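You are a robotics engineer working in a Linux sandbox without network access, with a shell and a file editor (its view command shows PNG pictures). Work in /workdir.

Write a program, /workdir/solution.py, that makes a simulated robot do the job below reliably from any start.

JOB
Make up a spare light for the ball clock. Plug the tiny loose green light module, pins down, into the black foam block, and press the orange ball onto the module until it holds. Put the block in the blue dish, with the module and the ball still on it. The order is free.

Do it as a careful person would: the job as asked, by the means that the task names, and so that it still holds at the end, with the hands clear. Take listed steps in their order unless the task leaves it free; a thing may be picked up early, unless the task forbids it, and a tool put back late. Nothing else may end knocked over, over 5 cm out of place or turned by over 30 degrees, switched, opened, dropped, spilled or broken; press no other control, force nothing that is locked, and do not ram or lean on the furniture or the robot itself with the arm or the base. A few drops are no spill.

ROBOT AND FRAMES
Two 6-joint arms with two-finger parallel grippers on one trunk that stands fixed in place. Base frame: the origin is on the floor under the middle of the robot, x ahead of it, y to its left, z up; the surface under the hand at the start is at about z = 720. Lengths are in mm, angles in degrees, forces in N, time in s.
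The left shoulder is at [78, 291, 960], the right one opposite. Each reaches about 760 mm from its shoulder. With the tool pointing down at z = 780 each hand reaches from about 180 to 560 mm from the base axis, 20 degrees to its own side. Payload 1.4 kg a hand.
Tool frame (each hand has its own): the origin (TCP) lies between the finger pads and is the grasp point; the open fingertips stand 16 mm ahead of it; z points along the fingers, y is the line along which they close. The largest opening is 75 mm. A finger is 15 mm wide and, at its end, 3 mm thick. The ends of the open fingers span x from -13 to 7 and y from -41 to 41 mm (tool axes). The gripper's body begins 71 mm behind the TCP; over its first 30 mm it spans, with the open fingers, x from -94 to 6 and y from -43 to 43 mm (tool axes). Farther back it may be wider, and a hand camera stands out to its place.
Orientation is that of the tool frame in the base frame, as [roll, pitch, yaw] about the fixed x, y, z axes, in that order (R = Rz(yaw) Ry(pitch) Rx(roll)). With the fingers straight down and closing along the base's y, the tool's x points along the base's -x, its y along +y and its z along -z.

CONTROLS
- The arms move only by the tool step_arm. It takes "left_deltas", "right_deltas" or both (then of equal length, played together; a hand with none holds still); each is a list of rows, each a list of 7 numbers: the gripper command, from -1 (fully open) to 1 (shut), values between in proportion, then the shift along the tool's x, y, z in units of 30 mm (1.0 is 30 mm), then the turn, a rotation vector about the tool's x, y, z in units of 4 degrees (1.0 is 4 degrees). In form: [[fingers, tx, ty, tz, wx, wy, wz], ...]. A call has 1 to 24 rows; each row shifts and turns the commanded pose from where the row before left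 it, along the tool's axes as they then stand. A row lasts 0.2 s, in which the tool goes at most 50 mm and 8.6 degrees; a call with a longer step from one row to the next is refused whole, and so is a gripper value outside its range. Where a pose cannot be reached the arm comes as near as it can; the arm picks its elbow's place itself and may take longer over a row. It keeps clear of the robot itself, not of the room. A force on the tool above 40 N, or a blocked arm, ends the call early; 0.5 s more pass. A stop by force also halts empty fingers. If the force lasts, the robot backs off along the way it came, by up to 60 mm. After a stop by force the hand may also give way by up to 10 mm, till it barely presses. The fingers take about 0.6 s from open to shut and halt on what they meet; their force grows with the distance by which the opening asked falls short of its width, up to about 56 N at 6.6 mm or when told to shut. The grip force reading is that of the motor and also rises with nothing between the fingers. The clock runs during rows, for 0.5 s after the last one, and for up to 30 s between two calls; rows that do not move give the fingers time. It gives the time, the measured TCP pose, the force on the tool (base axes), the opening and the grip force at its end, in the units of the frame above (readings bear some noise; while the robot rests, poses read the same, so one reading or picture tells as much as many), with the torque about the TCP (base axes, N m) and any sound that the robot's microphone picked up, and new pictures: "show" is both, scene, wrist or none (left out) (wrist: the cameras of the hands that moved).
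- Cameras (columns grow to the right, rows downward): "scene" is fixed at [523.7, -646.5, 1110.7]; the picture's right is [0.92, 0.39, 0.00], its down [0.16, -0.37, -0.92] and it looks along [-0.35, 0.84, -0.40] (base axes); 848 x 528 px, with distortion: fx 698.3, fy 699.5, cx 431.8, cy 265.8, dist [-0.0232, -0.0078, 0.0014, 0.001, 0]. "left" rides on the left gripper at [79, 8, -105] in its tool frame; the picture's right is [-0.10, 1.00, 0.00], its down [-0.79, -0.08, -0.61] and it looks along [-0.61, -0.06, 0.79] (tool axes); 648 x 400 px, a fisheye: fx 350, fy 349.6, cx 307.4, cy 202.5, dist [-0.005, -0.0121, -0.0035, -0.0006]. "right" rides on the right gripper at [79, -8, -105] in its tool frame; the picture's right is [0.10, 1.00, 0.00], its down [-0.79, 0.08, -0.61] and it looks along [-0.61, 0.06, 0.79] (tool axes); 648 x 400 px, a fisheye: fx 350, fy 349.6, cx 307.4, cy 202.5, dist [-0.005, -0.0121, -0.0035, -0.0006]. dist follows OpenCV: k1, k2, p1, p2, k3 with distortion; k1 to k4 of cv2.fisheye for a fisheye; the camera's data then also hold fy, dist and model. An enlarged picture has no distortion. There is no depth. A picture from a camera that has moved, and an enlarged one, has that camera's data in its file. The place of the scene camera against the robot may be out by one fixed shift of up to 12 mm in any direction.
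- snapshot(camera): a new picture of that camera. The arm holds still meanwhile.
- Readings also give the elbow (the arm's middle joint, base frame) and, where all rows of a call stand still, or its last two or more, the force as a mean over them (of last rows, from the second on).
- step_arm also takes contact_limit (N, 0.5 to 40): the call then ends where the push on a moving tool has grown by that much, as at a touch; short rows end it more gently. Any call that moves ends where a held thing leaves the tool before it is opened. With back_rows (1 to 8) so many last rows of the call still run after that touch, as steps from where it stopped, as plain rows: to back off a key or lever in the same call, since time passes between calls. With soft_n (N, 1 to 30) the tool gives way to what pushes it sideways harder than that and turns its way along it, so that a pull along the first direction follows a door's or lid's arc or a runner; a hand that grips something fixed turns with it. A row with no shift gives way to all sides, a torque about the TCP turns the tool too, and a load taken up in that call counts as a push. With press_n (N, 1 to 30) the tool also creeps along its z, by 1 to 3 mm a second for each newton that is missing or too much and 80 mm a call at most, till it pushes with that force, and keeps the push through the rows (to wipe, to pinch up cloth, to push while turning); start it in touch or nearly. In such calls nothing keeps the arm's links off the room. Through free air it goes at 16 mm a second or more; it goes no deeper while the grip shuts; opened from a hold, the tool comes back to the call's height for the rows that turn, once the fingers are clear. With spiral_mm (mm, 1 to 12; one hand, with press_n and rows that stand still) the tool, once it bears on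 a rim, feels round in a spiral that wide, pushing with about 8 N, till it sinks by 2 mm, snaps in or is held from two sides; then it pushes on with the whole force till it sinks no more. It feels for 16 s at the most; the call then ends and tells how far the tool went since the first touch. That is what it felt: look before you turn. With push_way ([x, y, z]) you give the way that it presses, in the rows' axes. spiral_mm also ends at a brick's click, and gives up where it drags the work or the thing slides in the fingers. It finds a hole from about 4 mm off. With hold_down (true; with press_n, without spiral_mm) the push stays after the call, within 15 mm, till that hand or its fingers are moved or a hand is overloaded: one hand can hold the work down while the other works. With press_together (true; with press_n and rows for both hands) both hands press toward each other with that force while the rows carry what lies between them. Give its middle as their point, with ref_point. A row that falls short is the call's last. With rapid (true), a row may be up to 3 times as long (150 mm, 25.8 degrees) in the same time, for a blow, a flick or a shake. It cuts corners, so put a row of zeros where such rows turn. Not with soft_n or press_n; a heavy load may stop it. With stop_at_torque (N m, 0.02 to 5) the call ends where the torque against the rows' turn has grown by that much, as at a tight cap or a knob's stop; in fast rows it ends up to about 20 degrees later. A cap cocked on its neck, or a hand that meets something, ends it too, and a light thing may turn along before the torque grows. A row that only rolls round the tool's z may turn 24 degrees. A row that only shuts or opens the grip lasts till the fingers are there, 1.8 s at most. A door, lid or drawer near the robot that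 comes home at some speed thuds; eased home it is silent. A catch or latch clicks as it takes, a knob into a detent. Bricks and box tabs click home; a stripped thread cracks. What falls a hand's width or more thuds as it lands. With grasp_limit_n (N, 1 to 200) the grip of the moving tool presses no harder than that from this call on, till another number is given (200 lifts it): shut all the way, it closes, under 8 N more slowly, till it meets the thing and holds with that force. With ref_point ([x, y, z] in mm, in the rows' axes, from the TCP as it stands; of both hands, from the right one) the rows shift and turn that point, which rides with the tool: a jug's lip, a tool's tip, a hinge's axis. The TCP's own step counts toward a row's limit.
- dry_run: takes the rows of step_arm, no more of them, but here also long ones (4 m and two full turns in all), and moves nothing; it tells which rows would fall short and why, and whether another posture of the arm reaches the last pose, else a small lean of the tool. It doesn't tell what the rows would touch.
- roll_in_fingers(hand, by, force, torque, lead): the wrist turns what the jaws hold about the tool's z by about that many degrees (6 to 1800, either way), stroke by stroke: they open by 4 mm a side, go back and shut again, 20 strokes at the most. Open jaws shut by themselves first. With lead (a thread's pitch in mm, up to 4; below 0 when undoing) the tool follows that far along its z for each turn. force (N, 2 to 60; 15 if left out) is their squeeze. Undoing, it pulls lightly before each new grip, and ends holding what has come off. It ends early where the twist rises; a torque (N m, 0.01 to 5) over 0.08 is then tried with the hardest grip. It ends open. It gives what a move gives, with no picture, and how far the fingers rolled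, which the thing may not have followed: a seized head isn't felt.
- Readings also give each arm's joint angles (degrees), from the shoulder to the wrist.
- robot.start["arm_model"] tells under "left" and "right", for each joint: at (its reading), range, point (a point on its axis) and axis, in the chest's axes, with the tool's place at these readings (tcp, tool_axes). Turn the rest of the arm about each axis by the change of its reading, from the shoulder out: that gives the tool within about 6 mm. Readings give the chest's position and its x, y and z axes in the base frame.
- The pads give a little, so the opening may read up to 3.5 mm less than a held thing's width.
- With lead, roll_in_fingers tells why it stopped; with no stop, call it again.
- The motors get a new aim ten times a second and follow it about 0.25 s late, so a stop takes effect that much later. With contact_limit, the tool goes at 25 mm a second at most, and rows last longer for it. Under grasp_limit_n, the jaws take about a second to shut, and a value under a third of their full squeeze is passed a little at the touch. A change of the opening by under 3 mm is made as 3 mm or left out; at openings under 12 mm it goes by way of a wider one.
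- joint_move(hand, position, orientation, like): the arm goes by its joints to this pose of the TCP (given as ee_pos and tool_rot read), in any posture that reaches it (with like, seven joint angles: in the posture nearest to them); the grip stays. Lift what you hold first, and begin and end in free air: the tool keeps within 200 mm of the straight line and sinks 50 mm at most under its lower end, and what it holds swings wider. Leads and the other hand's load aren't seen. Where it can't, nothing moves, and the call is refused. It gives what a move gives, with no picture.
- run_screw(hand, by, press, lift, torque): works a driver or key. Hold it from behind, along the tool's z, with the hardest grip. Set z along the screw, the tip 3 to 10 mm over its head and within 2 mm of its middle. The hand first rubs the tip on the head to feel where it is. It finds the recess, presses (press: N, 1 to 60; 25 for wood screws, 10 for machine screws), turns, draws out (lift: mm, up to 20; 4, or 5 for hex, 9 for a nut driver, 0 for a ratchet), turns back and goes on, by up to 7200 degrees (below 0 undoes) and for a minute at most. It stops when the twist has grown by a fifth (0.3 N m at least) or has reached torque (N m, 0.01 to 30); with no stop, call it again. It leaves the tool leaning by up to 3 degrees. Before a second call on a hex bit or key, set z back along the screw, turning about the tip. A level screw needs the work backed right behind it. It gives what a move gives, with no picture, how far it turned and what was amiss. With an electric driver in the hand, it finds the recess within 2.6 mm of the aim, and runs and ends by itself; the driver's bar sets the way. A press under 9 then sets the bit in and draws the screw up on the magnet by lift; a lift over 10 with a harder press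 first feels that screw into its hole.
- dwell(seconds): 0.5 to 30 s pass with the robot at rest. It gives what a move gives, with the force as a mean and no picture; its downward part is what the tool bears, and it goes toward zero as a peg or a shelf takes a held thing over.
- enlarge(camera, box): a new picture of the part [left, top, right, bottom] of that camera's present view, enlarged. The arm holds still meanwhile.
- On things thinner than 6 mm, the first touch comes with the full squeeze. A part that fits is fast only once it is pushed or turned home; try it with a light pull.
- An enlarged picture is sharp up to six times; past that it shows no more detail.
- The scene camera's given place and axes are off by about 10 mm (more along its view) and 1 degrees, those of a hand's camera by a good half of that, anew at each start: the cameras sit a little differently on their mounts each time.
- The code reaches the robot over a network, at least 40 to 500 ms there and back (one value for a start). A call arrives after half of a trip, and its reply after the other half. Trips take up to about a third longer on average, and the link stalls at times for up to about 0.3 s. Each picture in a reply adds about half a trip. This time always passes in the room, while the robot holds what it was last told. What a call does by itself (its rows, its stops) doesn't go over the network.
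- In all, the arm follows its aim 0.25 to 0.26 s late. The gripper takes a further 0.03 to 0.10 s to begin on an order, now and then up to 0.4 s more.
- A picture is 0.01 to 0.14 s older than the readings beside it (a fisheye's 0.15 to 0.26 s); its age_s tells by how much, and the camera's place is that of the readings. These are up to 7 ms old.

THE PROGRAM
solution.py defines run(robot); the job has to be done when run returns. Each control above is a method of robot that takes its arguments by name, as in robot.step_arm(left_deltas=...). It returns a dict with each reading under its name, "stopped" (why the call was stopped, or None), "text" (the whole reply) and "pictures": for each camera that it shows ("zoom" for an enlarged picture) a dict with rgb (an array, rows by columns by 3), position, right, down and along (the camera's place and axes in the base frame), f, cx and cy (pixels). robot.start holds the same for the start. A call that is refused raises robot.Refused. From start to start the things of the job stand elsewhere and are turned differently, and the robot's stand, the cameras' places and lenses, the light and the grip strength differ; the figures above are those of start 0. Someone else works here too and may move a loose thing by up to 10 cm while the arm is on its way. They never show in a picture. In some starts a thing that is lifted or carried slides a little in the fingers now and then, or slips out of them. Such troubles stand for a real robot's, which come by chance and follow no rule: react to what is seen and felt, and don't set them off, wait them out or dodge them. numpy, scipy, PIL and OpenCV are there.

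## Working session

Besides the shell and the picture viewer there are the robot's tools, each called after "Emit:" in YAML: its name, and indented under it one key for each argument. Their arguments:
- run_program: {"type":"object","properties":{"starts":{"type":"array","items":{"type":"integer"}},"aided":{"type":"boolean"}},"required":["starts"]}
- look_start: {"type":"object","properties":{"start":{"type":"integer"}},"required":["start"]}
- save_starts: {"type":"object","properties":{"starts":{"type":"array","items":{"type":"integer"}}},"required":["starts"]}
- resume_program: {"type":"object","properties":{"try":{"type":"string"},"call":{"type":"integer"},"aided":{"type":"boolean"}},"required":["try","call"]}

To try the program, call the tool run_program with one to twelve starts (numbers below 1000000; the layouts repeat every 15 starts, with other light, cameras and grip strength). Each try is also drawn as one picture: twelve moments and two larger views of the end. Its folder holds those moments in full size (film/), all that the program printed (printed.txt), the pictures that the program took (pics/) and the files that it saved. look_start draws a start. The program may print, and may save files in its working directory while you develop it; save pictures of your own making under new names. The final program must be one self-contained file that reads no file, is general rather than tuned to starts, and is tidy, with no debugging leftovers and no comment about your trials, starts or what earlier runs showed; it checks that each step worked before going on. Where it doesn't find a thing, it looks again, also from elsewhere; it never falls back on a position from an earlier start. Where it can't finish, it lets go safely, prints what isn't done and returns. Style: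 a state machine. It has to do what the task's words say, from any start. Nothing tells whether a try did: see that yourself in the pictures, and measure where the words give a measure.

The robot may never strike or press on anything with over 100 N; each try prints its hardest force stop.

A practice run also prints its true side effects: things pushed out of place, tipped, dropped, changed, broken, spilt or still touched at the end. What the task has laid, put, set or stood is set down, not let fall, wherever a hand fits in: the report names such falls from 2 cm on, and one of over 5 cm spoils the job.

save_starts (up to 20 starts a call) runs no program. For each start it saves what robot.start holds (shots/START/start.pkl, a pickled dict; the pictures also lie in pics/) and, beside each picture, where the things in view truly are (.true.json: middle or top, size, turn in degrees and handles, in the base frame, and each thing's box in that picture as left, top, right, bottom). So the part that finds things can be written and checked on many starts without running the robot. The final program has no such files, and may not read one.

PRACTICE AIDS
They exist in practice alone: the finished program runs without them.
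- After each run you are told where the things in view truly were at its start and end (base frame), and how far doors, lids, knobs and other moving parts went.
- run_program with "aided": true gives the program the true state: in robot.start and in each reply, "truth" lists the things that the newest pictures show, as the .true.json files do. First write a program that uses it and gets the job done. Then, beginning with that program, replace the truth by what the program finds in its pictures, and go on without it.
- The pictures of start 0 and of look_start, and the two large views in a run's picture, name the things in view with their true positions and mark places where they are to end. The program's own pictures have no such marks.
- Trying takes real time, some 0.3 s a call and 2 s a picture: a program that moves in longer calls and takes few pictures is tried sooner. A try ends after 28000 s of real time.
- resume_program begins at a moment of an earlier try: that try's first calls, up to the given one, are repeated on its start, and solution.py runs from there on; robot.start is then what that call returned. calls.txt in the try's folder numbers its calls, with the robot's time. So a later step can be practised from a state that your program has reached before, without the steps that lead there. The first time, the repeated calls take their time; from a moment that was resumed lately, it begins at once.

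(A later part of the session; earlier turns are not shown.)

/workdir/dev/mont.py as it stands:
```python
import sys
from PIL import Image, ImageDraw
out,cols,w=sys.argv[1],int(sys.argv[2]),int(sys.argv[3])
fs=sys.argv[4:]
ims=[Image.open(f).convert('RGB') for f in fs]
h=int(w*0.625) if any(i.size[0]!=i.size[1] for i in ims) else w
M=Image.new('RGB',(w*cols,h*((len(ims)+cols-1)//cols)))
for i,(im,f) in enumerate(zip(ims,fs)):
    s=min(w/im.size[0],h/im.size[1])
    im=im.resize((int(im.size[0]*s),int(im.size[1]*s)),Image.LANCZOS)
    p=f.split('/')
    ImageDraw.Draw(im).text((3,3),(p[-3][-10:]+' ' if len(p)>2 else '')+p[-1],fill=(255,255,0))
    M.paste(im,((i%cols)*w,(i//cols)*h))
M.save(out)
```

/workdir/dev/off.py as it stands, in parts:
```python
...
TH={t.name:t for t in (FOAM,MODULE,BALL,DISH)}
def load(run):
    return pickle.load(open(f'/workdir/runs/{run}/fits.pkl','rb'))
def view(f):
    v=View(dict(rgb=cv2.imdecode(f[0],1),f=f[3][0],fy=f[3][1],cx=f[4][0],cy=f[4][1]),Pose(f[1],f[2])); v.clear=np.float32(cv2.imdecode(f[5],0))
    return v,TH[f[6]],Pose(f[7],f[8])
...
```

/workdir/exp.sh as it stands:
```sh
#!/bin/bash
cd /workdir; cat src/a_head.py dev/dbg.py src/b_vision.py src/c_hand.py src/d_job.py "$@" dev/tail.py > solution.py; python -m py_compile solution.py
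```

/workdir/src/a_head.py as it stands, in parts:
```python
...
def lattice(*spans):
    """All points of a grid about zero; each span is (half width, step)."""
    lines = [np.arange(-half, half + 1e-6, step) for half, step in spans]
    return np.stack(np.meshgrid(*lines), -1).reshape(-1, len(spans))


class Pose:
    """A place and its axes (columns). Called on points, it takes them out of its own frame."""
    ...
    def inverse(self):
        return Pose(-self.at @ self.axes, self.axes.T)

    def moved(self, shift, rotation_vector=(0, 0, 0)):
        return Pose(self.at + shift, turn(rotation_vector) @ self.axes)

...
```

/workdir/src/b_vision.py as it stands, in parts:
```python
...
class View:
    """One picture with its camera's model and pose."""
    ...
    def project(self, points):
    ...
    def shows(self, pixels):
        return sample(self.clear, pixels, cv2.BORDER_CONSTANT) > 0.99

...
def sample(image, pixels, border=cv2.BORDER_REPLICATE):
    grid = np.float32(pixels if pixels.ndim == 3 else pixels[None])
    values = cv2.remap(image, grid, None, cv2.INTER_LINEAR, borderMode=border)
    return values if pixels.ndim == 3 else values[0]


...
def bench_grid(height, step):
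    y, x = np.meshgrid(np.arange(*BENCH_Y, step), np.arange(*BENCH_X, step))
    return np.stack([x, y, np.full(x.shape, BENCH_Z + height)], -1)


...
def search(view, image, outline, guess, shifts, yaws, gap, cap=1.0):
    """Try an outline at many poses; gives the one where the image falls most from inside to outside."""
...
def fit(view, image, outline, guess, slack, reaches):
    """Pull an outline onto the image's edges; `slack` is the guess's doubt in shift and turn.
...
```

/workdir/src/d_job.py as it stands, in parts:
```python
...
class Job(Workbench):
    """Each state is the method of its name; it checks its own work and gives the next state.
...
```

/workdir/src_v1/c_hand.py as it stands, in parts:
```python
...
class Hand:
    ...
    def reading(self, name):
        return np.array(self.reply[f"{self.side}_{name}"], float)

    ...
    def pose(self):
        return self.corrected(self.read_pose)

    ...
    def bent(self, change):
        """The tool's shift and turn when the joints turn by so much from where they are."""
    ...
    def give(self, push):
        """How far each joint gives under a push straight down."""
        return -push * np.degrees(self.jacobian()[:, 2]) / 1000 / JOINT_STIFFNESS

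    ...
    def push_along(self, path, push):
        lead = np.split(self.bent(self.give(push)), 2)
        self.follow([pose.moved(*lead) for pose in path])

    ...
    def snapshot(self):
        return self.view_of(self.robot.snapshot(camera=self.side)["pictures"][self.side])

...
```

```bash
cd /workdir && for s in 101 104; do grep -n -v TRUE runs/041_start$s/trace.txt | awk '/STATE BRING_PART/{c++} c==2' | cut -c1-170 | head -24; done
```

```text
99:STATE BRING_PART
100: l t112.2 n9 at[472.2  -0.3 773.8] lead[ 4.8 -2.9 11.2] Fz-1.6 w34.6 g8.8   
101: l t117.9 n24 at[536.2 323.1 783. ] lead[-1.8 -0.7 -4.2] Fz0.3 w34.6 g7.8   
102: l t119.5 n3 at[539.6 350.2 780.8] lead[-0.5 -0.6 -2.5] Fz1.0 w34.6 g8.3   
103:   fit19 ball sup 0.96 at [544.1 350.6 777.4] yaw -174.2 tilt 169.4
104:hold [-3.8 -0.   4.2] [-0.  0.  0.]
105:   fit20 light module sup 0.26 at [518.6 380.1 737.2] yaw 91.0 tilt 2.0
106:   fit21 light module sup 0.26 at [524.9 401.1 725.7] yaw 87.3 tilt 2.4
107:locate light module [(array([527.5, 388.8]), 0.82), (array([493.1, 397.5]), 0.89)]
108: l t124.0 n2 at[525.9 347.8 768.3] lead[ 4.6  0.  10.4] Fz-2.4 w34.6 g8.8   
109:   fit22 ball sup 0.92 at [530.2 348.2 764.9] yaw -174.3 tilt 171.4
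110:hold [-3.8 -0.   4. ] [-0.  0.  0.]
111:   fit23 light module sup 0.25 at [519.9 381.1 735.9] yaw 85.3 tilt 0.3
112:   fit24 light module sup 0.21 at [499.1 393.3 740.7] yaw 69.5 tilt 5.2
113:locate light module [(array([527.6, 387.9]), 0.86), (array([492.7, 400.8]), 0.78)]
114: l t128.8 n3 at[525.2 347.8 775.3] lead[3.7 0.3 9.5] Fz-1.9 w34.6 g8.8   
115: l t130.2 n2 at[526.9 348.8 774.8] lead[3.6 0.3 3.7] Fz-1.3 w34.6 g8.2   
116:   fit25 ball sup 0.92 at [531.4 349.2 771.3] yaw -174.1 tilt 171.0
117:hold [-3.9 -0.1  4.2] [-0.  0.  0.]
118:   fit26 light module sup 0.22 at [516.7 381.4 740.6] yaw 85.7 tilt 2.5
119:   fit27 light module sup 0.20 at [498.3 393.8 743.2] yaw 91.1 tilt 2.0
120:locate light module [(array([527.9, 389.3]), 0.74), (array([493.5, 396.7]), 0.82)]
121: l t134.9 n2 at[527.3 347.1 775.1] lead[3.5 0.6 3.6] Fz-0.6 w34.6 g8.2   
122:   fit28 ball sup 0.88 at [531.8 347.5 771.7] yaw -174.1 tilt 171.0
151:STATE BRING_PART
152: r t144.4 n9 at[576.3  18.6 777.7] lead[1.2 1.1 8.3] Fz-0.3 w35.0 g7.1   
153: r t147.8 n14 at[400.5  -4.7 773.1] lead[0.7 2.6 4.9] Fz-2.2 w35.0 g7.0   
154:   fit28 ball sup 1.00 at [404.9  -0.7 772.3] yaw -138.9 tilt 151.2
155:hold [-4.8  0.1  3.6] [-0.  0.  0.]
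156:   fit29 light module sup 0.47 at [356.6  24.9 741.5] yaw 45.1 tilt 1.3
157:locate light module [(array([340.9,  20.3]), 0.81), (array([357.9,   7.6]), 0.97)]
158: r t150.3 n3 at[389.5 -14.5 773.1] lead[1.7 2.2 4.8] Fz-1.2 w35.0 g6.6   
159:   fit30 ball sup 1.00 at [393.9 -10.5 772.3] yaw -138.9 tilt 151.3
160:hold [-4.8  0.1  3.6] [-0.  0.  0.]
161:   fit31 light module sup 0.45 at [340.2  10.2 739.5] yaw 49.3 tilt 2.7
162:locate light module [(array([341.3,  20.2]), 0.8), (array([357.3,   8.7]), 0.93)]
163: r t152.6 n2 at[389.3 -14.3 773.2] lead[1.8 2.6 4.8] Fz-1.6 w35.0 g7.6   
164:   fit32 ball sup 1.00 at [393.7 -10.3 772.4] yaw -138.9 tilt 151.3
165:hold [-4.8  0.1  3.6] [-0.  0.  0.]
166:   fit33 light module sup 0.43 at [339.5   9.5 740.4] yaw 48.1 tilt 2.1
167:locate light module [(array([341.5,  16. ]), 0.72), (array([358.6,  10.2]), 0.93)]
168: r t154.8 n2 at[389.7 -14.3 773.3] lead[2.  1.1 4.7] Fz-1.7 w35.0 g7.0   
169:   fit34 ball sup 1.00 at [394.1 -10.3 772.5] yaw -138.9 tilt 151.2
170:hold [-4.8  0.1  3.6] [-0.  0.  0.]
171:   fit35 light module sup 0.46 at [340.4  10.3 739.2] yaw 49.6 tilt 2.9
172:locate light module [(array([341.3,  20.3]), 0.78), (array([358.5,  10.3]), 0.92)]
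173: r t157.2 n2 at[389.4 -13.7 773.5] lead[2.3 2.9 4.4] Fz-1.7 w35.0 g7.2   
174:   fit36 ball sup 1.00 at [393.8  -9.7 772.7] yaw -138.8 tilt 151.2
```

```bash
cd /workdir && grep -c "pop" runs/03[78]_*/trace.txt | tr '\n' ' '; echo; grep -n -v -E "TRUE|fit|hold" runs/041_start100/trace.txt | awk '/STATE BRING_PART/{c++} c==1' | cut -c1-170 | sed -n '30,110p'; grep -n -E "locate|spot|STATE" runs/041_start101/trace.txt | head -24 | cut -c1-200
```

```text
runs/037_start1/trace.txt:0 runs/037_start10/trace.txt:0 runs/037_start3/trace.txt:0 runs/038_start11/trace.txt:0 runs/038_start13/trace.txt:0 runs/038_start14/trace.txt:0 runs/038_start16/trace.txt:0 runs/038_start18/trace.txt:0 runs/038_start19/trace.txt:0 runs/038_start20/trace.txt:0 runs/038_start21/trace.txt:0 runs/038_start22/trace.txt:0 runs/038_start23/trace.txt:0 runs/038_start5/trace.txt:0 runs/038_start6/trace.txt:0 
115: l t145.7 n2 at[448.9  92.2 754.5] lead[-3.4  3.6 -7.6] Fz1.0 w19.2 g10.6   
119:gap [ 2.  -0.5  8.5]
120: l t148.5 n3 at[447.2  93.1 745.5] lead[-3.8  3.1 -7.3] Fz0.8 w19.2 g10.4   
124:gap [ 0.  -0.1 -0.3]
125: l t151.8 n4 at[445.8  92.4 743.8] lead[-16.6   7.6 -26.3] Fz9.5 w19.2 g10.3   {'heard': 'snap'}
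126:STATE PULL_PART
127: l t155.3 n11 at[444.8  94.  760.4] lead[ 3.8 -3.3  9.1] Fz-2.3 w19.2 g10.6   {'heard': 'pop'}
131:pull [-1.7  0.6 13.6]
132:STATE PRESS_PART
133: l t158.6 n5 at[446.8  92.  754.9] lead[-3.1  1.8 -7.7] Fz3.0 w19.2 g10.7   
134: l t160.2 n2 at[445.6  94.7 749.8] lead[ 1.2  1.2 -2.2] Fz0.9 w19.2 g10.4   
135: l t162.2 n4 at[447.8  91.5 752.6] lead[ 2.4 -1.4  6.2] Fz-1.9 w19.2 g10.8   
136: l t163.9 n2 at[448.8  93.3 752.8] lead[1.1 1.  5. ] Fz-1.4 w19.2 g9.7   
137: l t165.5 n2 at[446.   92.3 751.9] lead[ 2.  -0.8  5.9] Fz-2.0 w19.2 g10.6   
141:gap [0.2 0.2 5.1]
142: l t168.8 n5 at[444.2  92.4 745.7] lead[-3.5  0.5 -6.7] Fz2.3 w19.2 g10.5   
146:gap [-1.   0.  -0.4]
147: l t171.9 n4 at[443.9  92.6 743.8] lead[-19.    7.3 -27.8] Fz9.3 w19.2 g10.9   {'heard': 'snap'}
148:STATE PULL_PART
149: l t175.4 n11 at[443.4  92.8 760.7] lead[ 3.3 -1.9  9. ] Fz-2.7 w19.2 g10.4   {'heard': 'pop'}
153:pull [-1.9 -0.1 13.7]
154:STATE PRESS_PART
155: l t178.7 n5 at[443.   92.5 751.3] lead[-1.5  0.1 -3.8] Fz1.2 w19.2 g9.8   
156: l t180.5 n3 at[445.2  91.6 754.2] lead[ 2.  -0.3  1. ] Fz0.0 w19.2 g10.8   
160:gap [ 0.7 -1.   7.7]
161: l t183.8 n5 at[444.4  93.4 745.5] lead[-2.5  3.1 -6.7] Fz2.4 w19.2 g9.9   
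165:gap [-0.6 -1.  -0.3]
166: l t186.9 n4 at[443.2  91.7 743.4] lead[-19.2   9.6 -29.4] Fz10.8 w19.5 g10.7   {'heard': 'snap'}
167:STATE PULL_PART
168: l t190.5 n12 at[443.1  92.8 761.6] lead[ 2.9 -2.8  7.8] Fz-1.2 w19.2 g10.4   {'heard': 'pop'}
172:pull [-0.9 -1.3 15. ]
173:STATE PRESS_PART
174: l t193.9 n5 at[443.9  94.2 752.1] lead[-0.7  3.1 -4.9] Fz2.1 w19.2 g10.3   
178:gap [ 0.  -1.1  6.3]
179: l t196.9 n3 at[444.5  94.  745.5] lead[-3.1  5.  -7.4] Fz2.9 w19.2 g10.3   
183:gap [ 0.7 -1.  -0.3]
184: l t200.0 n4 at[442.8  92.8 743.3] lead[-20.2   9.7 -31.1] Fz10.9 w19.2 g10.4   {'heard': 'snap'}
185:STATE PULL_PART
186: l t203.7 n12 at[442.1  94.4 759.7] lead[ 3.5 -3.3  9.7] Fz-2.0 w19.2 g10.2   {'heard': 'pop'}
190:pull [-0.9 -0.5 13. ]
191:STATE PRESS_PART
192: l t207.0 n5 at[443.8  95.2 752.1] lead[-1.6  3.4 -4.8] Fz1.5 w19.2 g10.7   
196:gap [ 1.1 -0.8  6.1]
197: l t209.9 n3 at[443.   96.7 745.5] lead[-2.7  3.9 -7.1] Fz2.6 w19.2 g10.6   
201:gap [ 0.4  0.1 -0.3]
202: l t213.1 n4 at[442.4  94.8 743.2] lead[-22.5  10.7 -32.6] Fz11.9 w19.5 g10.6   {'heard': 'snap'}
203:STATE PULL_PART
204: l t216.7 n12 at[440.6  95.  761.2] lead[ 4.6 -1.9  8.2] Fz-1.1 w19.2 g10.1   {'heard': 'pop'}
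208:pull [-0.7 -0.5 14.3]
209:STATE PRESS_PART
210: l t220.1 n5 at[442.   96.6 753. ] lead[-1.6  3.6 -5.7] Fz1.1 w19.2 g10.3   
214:gap [ 0.8 -0.5  7.3]
215: l t222.9 n3 at[440.5  96.3 745.6] lead[-3.2  3.1 -7.4] Fz2.3 w19.2 g10.7   
219:gap [-0.8 -0.2 -0.2]
220: l t226.1 n4 at[439.1  95.8 743. ] lead[-22.6   9.8 -33.8] Fz12.2 w19.2 g10.9   
221:STATE PULL_PART
222: l t229.9 n13 at[439.8  96.8 762.3] lead[ 2.1 -2.7  7. ] Fz-1.4 w19.2 g10.1   
226:pull [ 0.1 -0.1 -0.2]
227:STATE LEAVE_PART
228: l t233.3 n5 at[440.6  94.8 754.8] lead[-3.   2.  -6.5] Fz2.0 w19.2 g10.6   
229: l t235.2 n3 at[439.8  96.8 745.6] lead[-1.7  3.  -6.6] Fz2.0 w19.2 g10.3   
230: l t236.8 n2 at[439.3  96.  745.3] lead[-1.   0.2 -8.3] Fz4.2 w19.2 g10.5   
231: l t238.4 n2 at[440.1  96.5 745. ] lead[ -2.1   3.4 -12. ] Fz4.8 w19.2 g10.1   
232: l t240.5 n3 at[439.8  97.1 745. ] lead[ -1.8   2.8 -12. ] Fz4.4 w38.4 g0.1   
233: l t243.5 n9 at[441.   98.2 810.7] lead[ 2.5 -0.9  9.8] Fz-2.5 w38.4 g0.1   
234:STATE SURVEY
235: l t246.6 n9 at[294.9 177.4 980. ] lead[-4.9  2.6  0. ] Fz2.7 w38.4 g0.0   
236: l t247.7 n0 at[291.4 178.8 979.6] lead[-1.4  1.2  0.4] Fz2.7 w38.4 g0.1   
237: r t250.1 n6 at[ 286.2 -182.2  978.1] lead[3.8 2.2 1.9] Fz-2.8 w38.1 g0.1   
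238: r t251.2 n0 at[ 287.2 -181.3  978.8] lead[2.8 1.3 1.2] Fz-1.9 w38.1 g0.1   
239:locate light module [(array([442.3,  98.6]), 0.78), (array([568.9, 354.6]), 0.84), (array([394.4,  96. ]), 0.76)]
240:locate ball [(array([578.2,  -7. ]), 1.0), (array([533.4,   2.7]), 0.99), (array([521.1, -11.3]), 0.58)]
241:locate dish [(array([357.8,  17.6]), 1.0), (array([340.,  26.]), 1.0), (array([296.3,   3.6]), 1.0)]
242:spot [418.4  97.3 728.8] 107.53474071790009 [430.  -80.  728.8] 17.97678383225481
243:STATE FETCH_FOAM
244:spot [418.4  97.3 728.8] 107.53474071790009 [430.  -80.  728.8] 17.97678383225481
245: r t256.2 n6 at[ 217.3 -328.8  950.6] lead[-2.3 -1.2 -0.6] Fz0.4 w38.1 g0.1   
246: r t257.2 n0 at[ 217.3 -329.6  950.7] lead[-2.3 -0.4 -0.7] Fz0.3 w38.1 g0.0   
247:slant 15
248: l t263.0 n10 at[403.3 122.3 825.1] lead[ 3.4 -2.2 -0.6] Fz0.4 w38.4 g0.1   
250: l t266.6 n4 at[435.8 114.9 786. ] lead[ 1.4 -0.8 -2. ] Fz0.9 w38.4 g0.0   
1:STATE SURVEY
8:locate foam block [(array([458.2,  90.9]), 1.0), (array([435.7, 134.3]), 0.99), (array([440. , 109.9]), 1.0)]
9:locate light module [(array([347.8, 210.8]), 1.0), (array([326.9, 242.1]), 0.98), (array([351.9, 228.1]), 0.94)]
10:locate ball [(array([482. ,  27.3]), 0.83), (array([480.1,   5.4]), 0.74)]
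11:locate dish [(array([ 407.8, -195.3]), 0.97), (array([ 381.5, -139.7]), 1.0), (array([ 367.6, -156.5]), 0.97)]
12:spot [444.6 111.7 728.9] 0.0 [444.6 111.7 728.9] 0.0
13:STATE PICK_PART
29:STATE BRING_PART
42:STATE PRESS_PART
55:STATE PULL_PART
61:STATE LEAVE_PART
67:STATE SURVEY
72:locate light module [(array([524.8, 365.8]), 0.73), (array([512.8, 424. ]), 0.71), (array([447.5, 105.1]), 0.94)]
73:locate ball [(array([478.5,   5.1]), 0.7)]
74:locate dish [(array([ 383.8, -163.3]), 1.0), (array([ 380.7, -139.4]), 1.0), (array([ 367.6, -156.7]), 0.96)]
79:locate ball [(array([486.9,   6.9]), 1.0), (array([481.3,  20.7]), 1.0), (array([479.8,   5.3]), 0.72)]
80:spot [518.8 394.9 728.7] 19.217054118601965 [518.8 394.9 728.7] 19.217054118601965
81:STATE PICK_PART
99:STATE BRING_PART
107:locate light module [(array([527.5, 388.8]), 0.82), (array([493.1, 397.5]), 0.89)]
113:locate light module [(array([527.6, 387.9]), 0.86), (array([492.7, 400.8]), 0.78)]
120:locate light module [(array([527.9, 389.3]), 0.74), (array([493.5, 396.7]), 0.82)]
126:locate light module [(array([527.3, 387.2]), 0.8), (array([493.4, 397.4]), 0.82)]
132:locate light module [(array([528.7, 371. ]), 0.69), (array([492.8, 397.7]), 0.77)]
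```

```bash
cd /workdir && python dev/mont.py /tmp/m.jpg 3 500 runs/041_start104/fit_029.jpg runs/041_start104/fit_031.jpg runs/041_start101/fit_020.jpg runs/041_start100/fit_015.jpg runs/041_start100/fit_017.jpg runs/041_start100/fit_021.jpg; ls runs/041_start100 | grep -v fit_; sed -n 1,5p runs/041_start100/calls.txt
```

```text
calls.txt
film
film.png
fits.pkl
pics
printed.txt
solution.py
trace.txt
1 0.2 s dry_run
2 2.3 s step_arm
3 3.4 s joint_move
4 3.7 s enlarge
5 4.3 s dry_run
```

View /tmp/m.jpg

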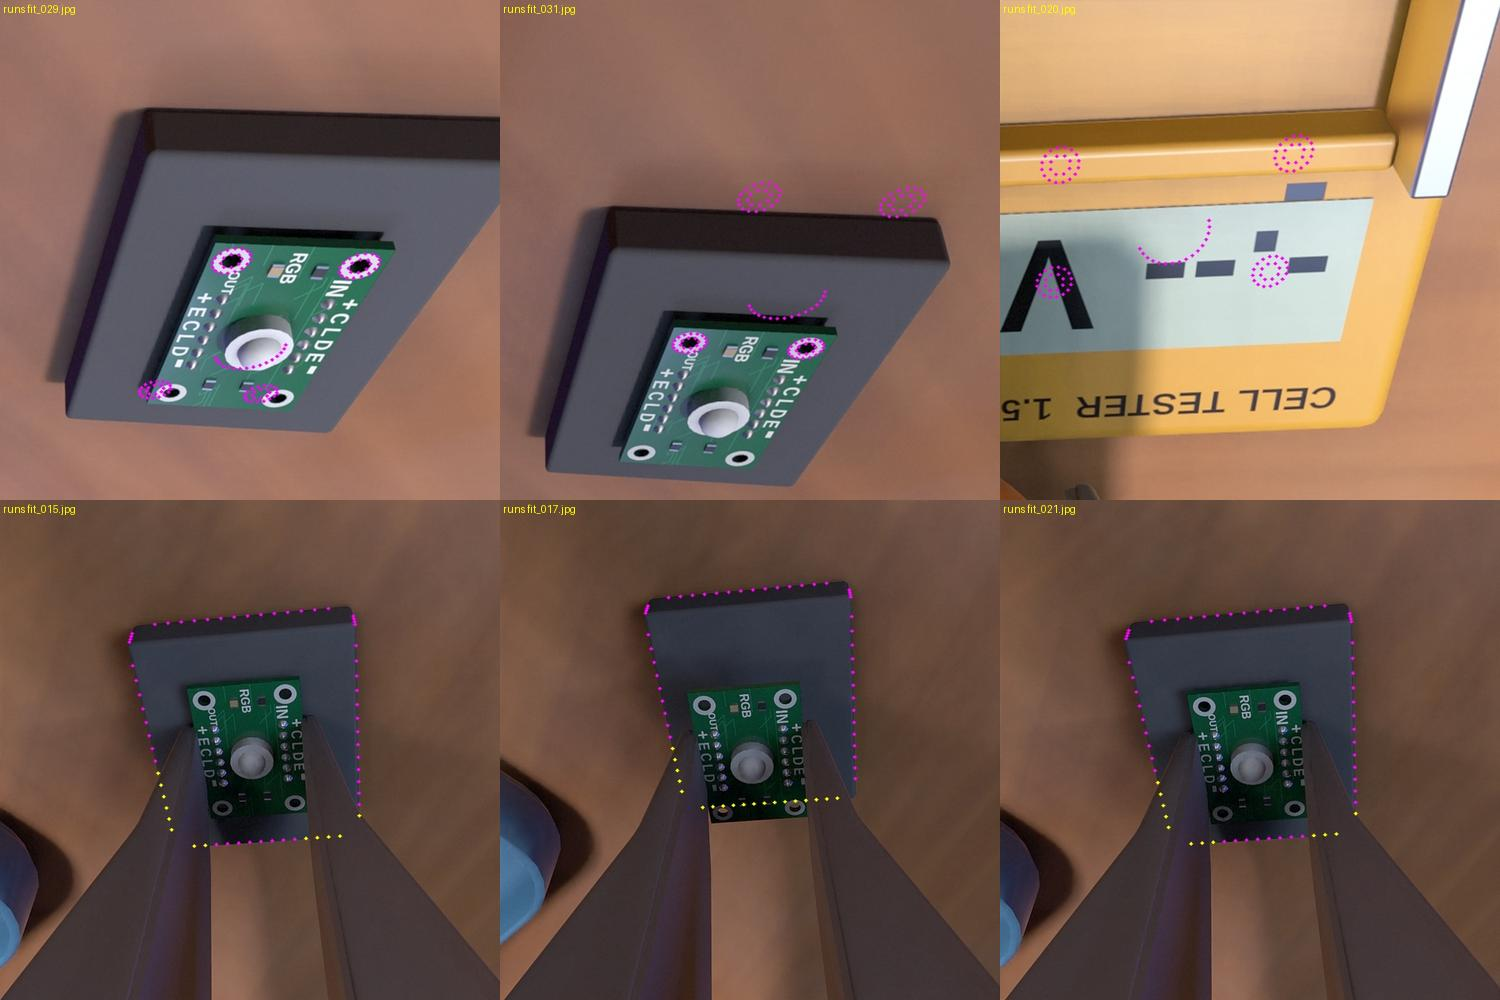

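```bash
cd /workdir && cat > dev/holds.py <<'E'
import re,glob,sys
for d in sorted(sum([glob.glob('/workdir/runs/'+p) for p in sys.argv[1:]],[])):
    o=[];last='';st=''
    for l in open(d+'/trace.txt'):
        l=re.sub(r'\s+',' ',l).strip()
        if l.startswith('fit'): last=l
        if l.startswith('STATE'): st=l
        if l.startswith('hold') and 'module' in last and ('PRESS' in st or 'PULL' in st):
            o.append(l[6:].split(']')[0].split()[2])
        if l.startswith('gap') and 'PRESS' in st:
            v=[float(x) for x in l[5:-1].split()]
            if v[2]<5.0: o.append('g%.1f'%v[2])
        if l.startswith('pull') and 'None' not in l: o.append('P'+l[6:-1].split()[2])
        if 'heard' in l: o.append(re.search(r"'heard': '(.+?)'",l)[1].upper())
        if 'LEAVE' in l: break
        m=re.search(r' w(\S+) g(\S+)',l)
        if m and 'PRESS' in st: g=m[2]
    print(d.split('/')[-1],g,*o)
E
python dev/holds.py '037_*' '038_*' '041_*'; cat dev/ds.py dev/off.py; ls dev; ls runs/041_start101/pics | head -20
```

```text
037_start1 14.3 15.4 SNAP 14.9 g0.5 13.4 P0.8
037_start10 10.1 13.8 SNAP 13.6 g0.8 13.1 P1.1
037_start3 12.6 14.5 14.6 g-0.2 14.7 P14.1 14.6 14.6 g-0.4 14.5 P18. 14.7 SNAP 14.5 g-0.2 14.6 P0.
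038_start11 14.1 12.9 12.9 g0.3 13. P15.1 12.9 12.9 g0.3 13. P15.5 13. 13. g0.3 12.9 P17.1 13. SNAP 12.9 g0.3 13. P0.4
038_start13 14.8 14.3 SNAP 14.4 g0.3 14.2 P-0.
038_start14 13.6 15.4 SNAP 15. g-0.6 14.9 P-0.4
038_start16 13.5 13.1 SNAP 12.8 g0.6 12.8 P0.9
038_start18 8.8 14. SNAP 13.9 g-0.1 14. P-0.
038_start19 14.3 15.4 SNAP 15.1 g-0.2 14.9 P0.2
038_start20 13.1 13.1 SNAP 13.2 g0.9 13. P1.3
038_start21 12.9 13.4 SNAP 13.4 g-0.1 13.4 P0.1
038_start22 14.1 13.1 SNAP 13.2 g1.0 13.1 P0.9
038_start23 14.5 14. SNAP 13.9 g-0.2 14. P-0.2
038_start5 13.3 13.5 SNAP 13.3 g-0.3 13.4 P-0.1
038_start6 14.9 13.6 13.6 g0.3 13.4 P15.4 13.5 13.4 g0.3 SNAP 13.4 P-0.
041_start100 10.9 13.1 13.1 g-0.3 SNAP POP 13.1 P14.6 13.1 13.1 g0.4 13.1 P13.1 13. 13.1 g-0.3 SNAP POP 13.1 P13.6 13.1 13.1 g-0.4 SNAP POP 13.1 P13.7 13.1 13.1 g-0.3 SNAP POP 13.1 P15. 13.2 13.1 g-0.3 SNAP POP 13.1 P13. 13.1 13.1 g-0.3 SNAP POP 13.1 P14.3 13.1 13.1 g-0.2 13.1 P-0.2
041_start101 9.7 13.4 g4.8 SNAP 13.5 g0.2 13.2 P0.4
041_start102 13.6 13.6 SNAP 13.7 g-0.1 13.8 P-0.4
041_start103 15.1 13.4 SNAP 13.3 g0.5 13.3 P-0.1
041_start104 12.0 13.9 14.1 g-0.9 14. P14.7 14.1 SNAP 13.9 g-0.7 14.1 P-0.6
041_start105 10.1 13.6 SNAP 13.4 g0.4 13.5 P0.5
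041_start106 12.8 13.6 SNAP 13.4 g0.1 13.5 P0.1
041_start107 12.3 13.5 SNAP 13.3 g0.8 13.4 P0.6
041_start108 15.3 14.3 SNAP 14.3 g-0.4 14.5 P-0.3
041_start109 12.6 14.2 SNAP 14. g-0.0 14. P0.2
041_start110 10.5 15.7 SNAP 14.7 g-0.3 14.7 P0.
041_start111 16.0 15.8 SNAP 15.2 g-0.3 14.5 P-0.1
import re,glob,os
def cases(pattern):
    out=[]
    for d in sorted(glob.glob('/workdir/runs/'+pattern)):
        T={}; prev=None; state=None; slant=None
        for l in open(d+'/trace.txt'):
            m=re.match(r'\s+TRUE (.+?) \[(.+?)\] (\S+) (\S+)',l)
            if m: T[m[1][:4]]=np.array(eval(m[2])); prev=None
            if l.startswith('STATE'): state=l.split()[1]
            if l.startswith('slant'): slant=int(l.split()[1])
            if re.match(r' [lr] t',l): prev=None
            m=re.match(r'\s+fit(\d+) (.+) sup',l)
            if m:
                out.append(dict(run=os.path.basename(d),n=int(m[1]),name=m[2],prev=prev,T=dict(T),state=state,slant=slant))
                prev=(int(m[1]),m[2])
    return out
import pickle,sys,glob
src=open('/workdir/src/a_head.py').read()+open('/workdir/src/b_vision.py').read()
exec(src)
np.set_printoptions(precision=2,suppress=True,linewidth=200)
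LAST={}
def DEBUG(v,th,outline,pose,sup): LAST.update(v=v,outline=outline,pose=pose,sup=sup)
TH={t.name:t for t in (FOAM,MODULE,BALL,DISH)}
def load(run):
    return pickle.load(open(f'/workdir/runs/{run}/fits.pkl','rb'))
def view(f):
    v=View(dict(rgb=cv2.imdecode(f[0],1),f=f[3][0],fy=f[3][1],cx=f[4][0],cy=f[4][1]),Pose(f[1],f[2])); v.clear=np.float32(cv2.imdecode(f[5],0))
    return v,TH[f[6]],Pose(f[7],f[8])
def draw():
    v,outline,pose=LAST['v'],LAST['outline'],LAST['pose']
    im=cv2.cvtColor((255*(v.rgb/255.)**.6).astype('u1'),cv2.COLOR_RGB2BGR)
    uv=v.project(pose(outline(pose.inverse()(v.pose.at))).mean(1))
    for p,s in zip(uv,v.shows(uv)): cv2.circle(im,(int(p[0]*16),int(p[1]*16)),22,(255,0,255) if s else (0,255,255),-1,cv2.LINE_AA,4)
    return im
a.png
base0.py
col.py
dbg.py
ds.py
e1.py
e2.py
e3.py
e4.py
e5.py
e5h.py
e6.py
e7.py
e8.py
e9.py
fing.py
holds.py
kin.py
m_left.png
m_right.png
m_scene.png
mods.pkl
mont.py
moves.py
o1.txt
o2.txt
off.py
slides.py
sub.py
sum.py
sysid.pkl
sysid.py
t1.py
t2.py
t3.pkl
t3.py
t4.py
t5.pkl
t5.py
t6.py
t7.py
t8.py
t_ba.py
t_coarse.py
t_fine.py
t_k.py
tail.py
vis0.py
000_left.json
000_left.png
000_right.json
000_right.png
000_scene.json
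000_scene.png
004_zoom.json
004_zoom.png
009_zoom.json
009_zoom.png
010_left.json
010_left.png
011_right.json
011_right.png
012_scene.json
012_scene.png
020_left.json
020_left.png
021_zoom.json
021_zoom.png
```

```bash
cd /workdir && grep -n -E " 1(19|2[0-6])\.[0-9] s" runs/041_start100/calls.txt; cat dev/e9.py; grep -E "calibrated|sup .* at" runs/041_start100/trace.txt | head -10; sed -n 45,62p runs/041_start100/trace.txt
```

```text
116:116 119.4 s step_arm
117:117 119.8 s enlarge
118:118 120.8 s dry_run
119:119 122.5 s step_arm
120:120 122.9 s dry_run
121:121 125.7 s step_arm
122:122 126.1 s enlarge
def run(robot):
    J=Job(robot); J.survey(); h=J.hand=J.hands[0]; J.hands[1].park(ASIDE)
    at=J.places[MODULE].at
    h.open_to(60)
    for i,(hd,sl,gap) in enumerate(((-40,0,70),(-40,0,25),(-40,25,25),(30,0,25))):
        h.move(Pose(at,pointing(hd,sl))@Pose([0,0,-13-gap]))
        cv2.imwrite(f'z{i}.png',h.zoom(at,38).rgb[...,::-1])
calibrated left 0.9285714285714286 [ 79.3   9.6 -93.7]
calibrated right 0.9166666666666666 [ 78.7  -5.2 -98.5]
   fit1 foam block sup 1.00 at [529.9 120.  732.5] yaw 123.7 tilt 3.9
   fit2 foam block sup 1.00 at [528.1 120.4 732.7] yaw 123.7 tilt 3.9
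   fit3 foam block sup 1.00 at [525.  118.8 732.3] yaw 123.4 tilt 3.6
   fit4 light module sup 1.00 at [391.1 134.9 725.2] yaw 163.3 tilt 2.6
   fit5 light module sup 1.00 at [389.  140.  723.8] yaw 163.4 tilt 0.2
   fit6 light module sup 1.00 at [388.4 139.6 723.1] yaw 163.4 tilt 0.1
   fit7 light module sup 1.00 at [388.1 139.2 723.2] yaw -16.7 tilt 0.1
   fit8 light module sup 1.00 at [461.7 137.7 748.7] yaw -12.7 tilt 0.7
locate dish [(array([367.6,   8.6]), 1.0), (array([339.8,  26.2]), 1.0), (array([301.5,   4.1]), 1.0)]
STATE PICK_PART
 r t72.6 n6 at[ 217.1 -329.3  949.9] lead[-2.1 -0.7  0.1] Fz2.0 w38.1 g0.0   
 r t73.7 n0 at[ 217.  -329.2  950. ] lead[-2.  -0.8  0. ] Fz-0.2 w38.1 g0.2   
slant 0
 l t77.1 n9 at[366.1 131.6 831.5] lead[ 0.5 -0.3 -3.8] Fz-0.3 w57.6 g0.0   
   fit4 light module sup 1.00 at [391.1 134.9 725.2] yaw 163.3 tilt 2.6
 l t80.6 n4 at[389.5 137.9 789. ] lead[-1.8  0.2 -6.2] Fz0.8 w57.6 g0.0   
   fit5 light module sup 1.00 at [389.  140.  723.8] yaw 163.4 tilt 0.2
 l t85.6 n3 at[389.8 137.8 787.6] lead[-2.1  0.3 -4.8] Fz1.1 w32.6 g0.0   
 l t88.4 n8 at[388.6 139.3 750.6] lead[-2.7  3.1 -5. ] Fz1.7 w32.6 g0.1   
   fit6 light module sup 1.00 at [388.4 139.6 723.1] yaw 163.4 tilt 0.1
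 l t91.8 n3 at[388.1 139.3 742. ] lead[-2.7  2.8 -5.2] Fz1.8 w32.6 g0.0   
 l t93.4 n2 at[387.4 140.1 736.9] lead[-2.1  2.  -5.1] Fz1.8 w32.6 g0.0   
 l t96.5 n5 at[388.1 139.2 736.5] lead[-2.8  2.9 -4.7] Fz2.2 w19.2 g10.0 {'grasp_limit_n': 15}  
   fit7 light module sup 1.00 at [388.1 139.2 723.2] yaw -16.7 tilt 0.1
hold [-0.  -0.  13.3] [ -0.1 179.9  -0.1]
STATE BRING_PART
```

```bash
cd /workdir && cat > dev/e10.py <<'E'
def run(robot):
    J=Job(robot); h=J.hands[0]; h.grip=1.0
    p=h.read_pose
    h.command=p.moved(*np.split(h.bent(h.give(9)),2))
    def show(r):
        for o in r.get('truth') or []:
            if o['name'][:5] in('black','light') and o['centre'][0]<600: print('   ',o)
    show(robot.snapshot(camera='left'))
    for f in (7,5,3,2,1,0,-1,-2,-3,-4,-5,-6):
        h.push_along([p]*2,f)
        print(f,h.pose.at,h.reading('tool_rot'),h.reading('wrist_force'),h.reply.get('heard'))
    show(robot.snapshot(camera='left'))
E
./exp.sh dev/e10.py
```

```text
(no output)
```

Emit:
resume_program:
  try: "041_start100"
  call: 119
  aided: true

```text
start 100: the program ran to its end; ended at 145 s after 28 calls; force stops 0; side effects: led spare is still touched; picture: runs/042_start100/film.png
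truly, at the start (base frame, mm): black foam block middle [523.0, 127.0, 724.0], turned -55.0 degrees; light module from the foam block middle [389.0, 146.0, 724.0], turned -15.0 degrees; blue dish middle [362.0, 25.0, 731.0], turned 68.0 degrees; ping pong ball middle [580.0, 10.0, 740.0], turned -90.0 degrees; tester contact slider middle [597.0, 328.0, 745.0], slid to -0.0 (shut 0.0, open 12.0); cell tester middle [615.0, 360.0, 733.0], turned -90.0 degrees; alkaline cell middle [568.0, 490.0, 729.0], turned -90.0 degrees
truly, at the end (base frame, mm): black foam block middle [449.0, 101.0, 724.0], turned -62.0 degrees; light module from the foam block middle [456.0, 98.0, 742.0], turned -62.0 degrees; blue dish middle [362.0, 25.0, 731.0], turned 68.0 degrees; ping pong ball middle [580.0, 10.0, 740.0], turned -90.0 degrees; tester contact slider middle [597.0, 328.0, 745.0], slid to -0.0 (shut 0.0, open 12.0); cell tester middle [615.0, 360.0, 733.0], turned -90.0 degrees; yellow jumper wire middle [801.0, 44.0, 749.0]; blue jumper wire middle [802.0, 41.0, 753.0]; white jumper wire middle [805.0, 37.0, 756.0]; teal jumper wire middle [814.0, 47.0, 755.0]; yellow front clock wire minutes plug middle [835.0, 59.0, 740.0], turned -104.0 degrees; blue front latch wire minutes plug middle [835.0, 61.0, 740.0], turned -104.0 degrees; white front data wire minutes plug middle [836.0, 64.0, 740.0], turned -104.0 degrees; teal front enable wire minutes plug middle [837.0, 66.0, 740.0], turned -104.0 degrees; sleeve offcut middle [722.0, -190.0, 757.0], turned -98.0 degrees; red timekeeper module middle [832.0, -22.0, 734.0], turned -104.0 degrees
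truly, parts that move: tester contact slider slides from 0 (shut) to 12 (open) mm: -0 at the start, -0 to -0 on the way, -0 at the end
    {'name': 'black foam block', 'centre': [449.0, 100.0, 724.0], 'size': [50.0, 40.0, 8.0], 'yaw': -62.0, 'tilt': 0, 'foot_top_z': [720.0, 728.0]}
    {'name': 'light module from the foam block', 'centre': [448.0, 101.0, 732.0], 'size': [31.0, 20.0, 8.0], 'yaw': -62.0, 'tilt': 0, 'foot_top_z': [728.0, 736.0]}
7 [447.1  92.3 744.4] [179.2   2.4 116.3] [-3.4  2.5  6.4] None
5 [447.6  92.5 744.8] [179.1   2.4 116.3] [-1.   0.2  5.3] None
3 [447.4  92.1 745.2] [179.1   2.4 116.1] [-4.2  2.1  2.6] pop
2 [448.   92.2 745.7] [179.    2.5 116.2] [ 3.8 -2.8  2.6] None
1 [448.4  91.9 746.2] [178.8   2.5 116.2] [ 5.8 -4.7  0.2] None
0 [447.5  91.8 745.9] [179.    2.4 116.2] [-3.9  1.2  0.5] None
-1 [449.   91.4 746.3] [178.7   2.8 116.2] [ 5.2 -2.4 -0.3] None
-2 [448.9  91.8 747.9] [178.8   2.6 116.2] [ 2.3 -0.9 -1.8] None
-3 [449.9  91.2 748.1] [178.6   2.7 116.2] [ 1.3  0.  -0.9] None
-4 [450.1  91.  748.9] [178.6   2.8 116.2] [ 1.8 -1.9 -2. ] None
-5 [451.6  90.3 751.6] [178.2   3.  116.2] [ 2.3 -1.2 -1.4] None
-6 [455.9  88.8 757. ] [177.7   3.8 116.2] [ 4.1 -2.6 -2.3] None
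    {'name': 'black foam block', 'centre': [449.0, 101.0, 724.0], 'size': [50.0, 40.0, 8.0], 'yaw': -62.0, 'tilt': 0, 'foot_top_z': [720.0, 728.0]}
    {'name': 'light module from the foam block', 'centre': [456.0, 98.0, 742.0], 'size': [31.0, 20.0, 8.0], 'yaw': -62.0, 'tilt': 2, 'foot_top_z': [738.0, 747.0]}
```

```bash
cd /workdir && cat runs/041_start104/pics/010_left.json | head -c 900; echo; ls runs/041_start104/pics | grep -E "right.png|left.png|scene.png" | tr '\n' ' '; grep -E " 14[789]\.[0-9] s" runs/041_start104/calls.txt; ls shots/0 shots/0/pics; python -c "
import json;print(json.load(open('shots/0/pics/'+sorted(__import__('os').listdir('shots/0/pics'))[2])))" | head -c 900; ls runs/038_start5/pics | head -12
```

```text
{"position": [194.3, 222.9, 1059.1], "right": [0.4229, 0.9059, 0.0229], "down": [0.5478, -0.2757, 0.7898], "along": [0.7218, -0.3215, -0.6129], "f": 350.0, "cx": 307.4, "cy": 202.5, "fy": 349.6, "dist": [-0.005, -0.0121, -0.0035, -0.0006], "model": "fisheye", "age_s": 0.188}
000_left.png 000_right.png 000_scene.png 010_left.png 011_right.png 012_scene.png 022_left.png 026_left.png 033_left.png 067_left.png 068_right.png 069_scene.png 077_left.png 081_left.png 088_left.png 112_left.png 170_left.png 171_right.png 172_scene.png 190_right.png 194_right.png 200_right.png 225_right.png 227_left.png 228_right.png 229_scene.png 233_right.png 235_left.png 236_right.png 237_scene.png 241_right.png 243_left.png 244_right.png 245_scene.png 249_right.png 251_left.png 252_right.png 253_scene.png 257_right.png 259_left.png 260_right.png 261_scene.png 270_right.png 272_left.png 273_right.png 274_scene.png 278_right.png 280_left.png 281_right.png 282_scene.png 286_right.png 288_left.png 289_right.png 290_scene.png 294_right.png 296_left.png 297_right.png 298_scene.png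 302_right.png 304_left.png 305_right.png 306_scene.png 337_left.png 338_right.png 339_scene.png 356_left.png 360_left.png 367_left.png 382_left.png 430_left.png 431_right.png 432_scene.png 439_right.png 443_right.png 449_right.png 468_right.png 486_right.png 488_right.png 201 147.8 s step_arm
202 147.9 s enlarge
203 148.1 s snapshot
204 148.2 s enlarge
205 148.7 s snapshot
206 148.8 s snapshot
207 148.8 s snapshot
208 149.1 s dry_run
shots/0:
pics
start.pkl

shots/0/pics:
000_left.json
000_left.png
000_left.true.json
000_right.json
000_right.png
000_right.true.json
000_scene.json
000_scene.png
000_scene.true.json
{'time_s': 0.0, 'things': [{'name': 'black foam block', 'centre': [396.0, 63.0, 724.0], 'size': [50.0, 40.0, 8.0], 'yaw': -21.0, 'tilt': 0, 'foot_top_z': [720.0, 728.0], 'box': [222, 122, 259, 166]}, {'name': 'light module from the foam block', 'centre': [271.0, 194.0, 724.0], 'size': [31.0, 20.0, 8.0], 'yaw': 134.0, 'tilt': 0, 'foot_top_z': [720.0, 728.0], 'box': [317, 7, 351, 40]}, {'name': 'blue dish', 'centre': [351.0, -160.0, 731.0], 'size': [95.0, 95.0, 22.0], 'yaw': -145.0, 'tilt': 0, 'foot_top_z': [720.0, 742.0], 'box': [45, 100, 122, 189]}, {'name': 'ping pong ball', 'centre': [480.0, -40.0, 740.0], 'size': [40.0, 40.0, 40.0], 'yaw': -90.0, 'tilt': 0, 'foot_top_z': [720.0, 760.0], 'box': [170, 201, 189, 222]}, {'name': 'tester contact slider', 'centre': [497.0, 279.0, 745.0], 'handles': [[497.0, 270.0, 748.0]], 'moves': 'slides', 'axis': [0.0, 1.0, 0.0], 'now': -0.0, 'shut_open'000_left.json
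000_left.png
000_right.json
000_right.png
000_scene.json
000_scene.png
004_zoom.json
004_zoom.png
009_zoom.json
009_zoom.png
010_left.json
010_left.png
```

```bash
cd /workdir && cat > dev/t9.py <<'E'
exec(open('/workdir/dev/off.py').read())
import json,re,os
from multiprocessing import Pool
cv2.setNumThreads(1)
def pic(p):
    d=json.load(open(p+'.json')); d['rgb']=cv2.imread(p+'.png')[...,::-1].copy(); return d
def cands(view,thing):
    tints=view.tints(); likeness=np.float32(thing.likeness(*tints))
    points=bench_grid(thing.height,2); pixels=view.project(points)
    plan=sample(likeness,pixels)*view.shows(pixels)
    blob=cv2.GaussianBlur(plan,(0,0),thing.radius/5)-cv2.GaussianBlur(plan,(0,0),thing.radius/2)
    peaks=(blob>0.12)&(blob==cv2.dilate(blob,np.ones((15,15))))
    step=thing.radius/16
    shifts,yaws=lattice((6*step,step),(6*step,step),(0,1)),np.arange(0,thing.symmetry,10)
    out=[]
    for point in points[peaks][np.argsort(-blob[peaks])[:6]]:
        pose,_=search(view,likeness,thing.outline,Pose(point),shifts,yaws,2.5*step)
        pose,_=fit(view,likeness,thing.outline,pose,np.array([9,9,3,.01,.01,9]),(3*step,step))
        _,score=search(view,likeness,thing.outline,pose,np.zeros((1,3)),[0],2.5*step)
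        m=np.zeros(likeness.shape,'u1'); cv2.fillPoly(m,[view.project(pose(0.85*thing.outline(pose.inverse()(view.pose.at))[:,0])).round().astype(np.int32)],1)
        if score>.5 and m.sum(): out.append((pose.at,pose.yaw,score,np.median(tints[:,m>0],1),np.percentile(tints[2,m>0],[10,90])))
    return out
def job(a):
    p,truth=a; v=View(pic(p)); return [(p,t.name,apart(c[0],truth[t.name])<80,*c) for t in TH.values() for c in cands(v,t)]
def apart(a,b): return np.hypot(a[0]-b[0],a[1]-b[1])
NAMES={'black foam block':'foam block','light module from the foam block':'light module','ping pong ball':'ball','blue dish':'dish'}
def truth(s):
    T={}
    for c in('left','right','scene'):
        for o in json.load(open(f'/workdir/shots/{s%15}/pics/000_{c}.true.json'))['things']:
            if o['name'] in NAMES and o['centre'][0]<690: T[NAMES[o['name']]]=o['centre']
    return T
if __name__=='__main__':
    A=[(f'/workdir/shots/{s}/pics/000_{c}',truth(int(s))) for s in os.listdir('/workdir/shots') for c in('left','right','scene')]
    for d in glob.glob('/workdir/runs/03[78]_*')+glob.glob('/workdir/runs/041_*'):
        A+=[(d+'/pics/'+n,truth(int(d.split('start')[1]))) for n in('010_left','011_right','012_scene')]
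    R=sum(Pool(8).map(job,A),[]); pickle.dump(R,open('/workdir/dev/t9.pkl','wb'))
    print(len(A))
    for n in TH:
        for cam in ('t','e'):
            T=[r for r in R if r[1]==n and r[2] and r[0][-1]==cam]
            print(n,cam,len(T),'score',np.percentile([r[5] for r in T],[0,5,25,50]),'tints',np.percentile([r[6] for r in T],[0,50,100],axis=0).T.ravel(),'p90',np.percentile([r[7][1] for r in T],[50,100]))
        F=sorted([r for r in R if r[1]==n and not r[2]],key=lambda r:-r[5]); print('  false',len(F))
        for r in F[:10]: print('    ',r[0][9:],r[3][:2].round(),round(r[5],2),r[6])
E
nproc; time python dev/t9.py
```

```text
2
201
foam block t 129 score [0.5  0.63 0.86 0.98] tints [-0.53 -0.45 -0.37  0.31  0.45  0.55 -0.96 -0.48 -0.17] p90 [-0.43 -0.12]
foam block e 71 score [0.52 0.59 0.89 1.  ] tints [-0.7  -0.45 -0.08  0.08  0.49  0.85 -0.82 -0.4  -0.21] p90 [-0.33  0.29]
  false 198
     shots/3/pics/000_left [224. 436.] 1.0 [-0.46  0.34 -1.98]
     shots/26/pics/000_scene [555. 117.] 1.0 [-0.43  0.39 -0.37]
     runs/038_start21/pics/011_right [138. 375.] 1.0 [-0.4   0.33 -0.19]
     shots/8/pics/000_left [ 146. -246.] 0.98 [-0.36  0.34  0.06]
     shots/38/pics/000_left [ 144. -255.] 0.97 [-0.37  0.34  0.01]
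     shots/37/pics/000_right [165. 247.] 0.96 [-0.42  0.28 -1.9 ]
     shots/16/pics/000_right [188. 206.] 0.95 [-0.43  0.27 -2.1 ]
     runs/041_start104/pics/011_right [530. 260.] 0.95 [-0.44  0.4  -0.59]
     shots/22/pics/000_right [195. 219.] 0.94 [-0.39  0.28 -2.32]
     runs/038_start16/pics/011_right [166. 431.] 0.93 [-0.39  0.32 -0.23]
light module t 126 score [0.6  0.77 0.97 0.99] tints [-0.94 -0.66 -0.45  0.07  0.19  0.49 -0.33  0.03  1.22] p90 [0.48 1.24]
light module e 67 score [0.78 0.89 0.95 0.98] tints [-0.91 -0.72 -0.49  0.03  0.17  0.23 -0.31  0.02  0.28] p90 [0.46 0.77]
  false 343
     shots/1/pics/000_scene [ 655. -279.] 1.0 [-0.41  0.31  0.59]
     runs/037_start1/pics/012_scene [ 655. -279.] 1.0 [-0.41  0.3   0.58]
     shots/10/pics/000_scene [ 681. -228.] 0.97 [-0.41  0.34  0.35]
     runs/037_start10/pics/012_scene [ 681. -228.] 0.95 [-0.41  0.32  0.33]
     shots/29/pics/000_scene [ 548. -309.] 0.92 [-0.56 -0.03  0.  ]
     shots/25/pics/000_scene [ 559. -321.] 0.89 [-1.09 -0.2  -0.06]
     shots/25/pics/000_scene [ 673. -219.] 0.85 [-0.41  0.33  0.16]
     shots/16/pics/000_right [581. 331.] 0.85 [-0.43  0.17  0.79]
     shots/35/pics/000_right [618. 307.] 0.82 [-0.42  0.17  0.8 ]
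     shots/21/pics/000_scene [ 609. -255.] 0.81 [-0.42  0.29  0.8 ]
ball t 115 score [0.52 0.56 0.81 0.99] tints [ 0.08  0.13  0.17 -0.62 -0.52 -0.09 -1.08 -0.07  0.15] p90 [0.16 0.32]
ball e 65 score [0.53 0.6  0.69 0.74] tints [ 0.06  0.1   0.17 -0.48 -0.23 -0.11 -0.58 -0.17  0.18] p90 [0.19 0.35]
  false 3
     shots/31/pics/000_scene [ 578. -104.] 0.74 [ 0.1  -0.45  0.04]
     shots/5/pics/000_right [ 197. -336.] 0.64 [ 0.43 -0.06 -1.65]
     shots/10/pics/000_right [ 201. -256.] 0.55 [ 0.42 -0.02 -1.58]
dish t 126 score [0.62 0.92 1.   1.  ] tints [-1.03 -0.94 -0.57  0.47  0.65  0.73 -0.47 -0.14  0.24] p90 [-0.02  0.42]
dish e 67 score [0.58 0.83 0.95 1.  ] tints [-1.03 -0.92 -0.7   0.58  0.71  0.82 -0.82 -0.4   0.14] p90 [-0.04  0.25]
  false 38
     runs/041_start107/pics/012_scene [ 724. -111.] 0.68 [-0.59  1.03  0.24]
     shots/32/pics/000_scene [137. -20.] 0.67 [-0.44  0.56 -1.95]
     shots/26/pics/000_scene [ 651. -259.] 0.65 [-0.43  0.37  0.32]
     shots/3/pics/000_scene [179.  14.] 0.64 [-0.45  0.6  -1.78]
     shots/24/pics/000_scene [173.  21.] 0.63 [-0.44  0.54 -1.79]
     shots/20/pics/000_left [129.  93.] 0.63 [-0.47  0.44 -0.14]
     shots/21/pics/000_scene [182.  -1.] 0.63 [-0.42  0.51 -1.89]
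     runs/038_start21/pics/012_scene [182.   3.] 0.61 [-0.4   0.51 -1.89]
     shots/2/pics/000_scene [129.   8.] 0.6 [-0.43  0.52 -1.75]
     runs/038_start18/pics/012_scene [173.  38.] 0.6 [-0.44  0.55 -1.82]
real	1m23.890s
user	2m38.189s
sys	0m2.895s
```

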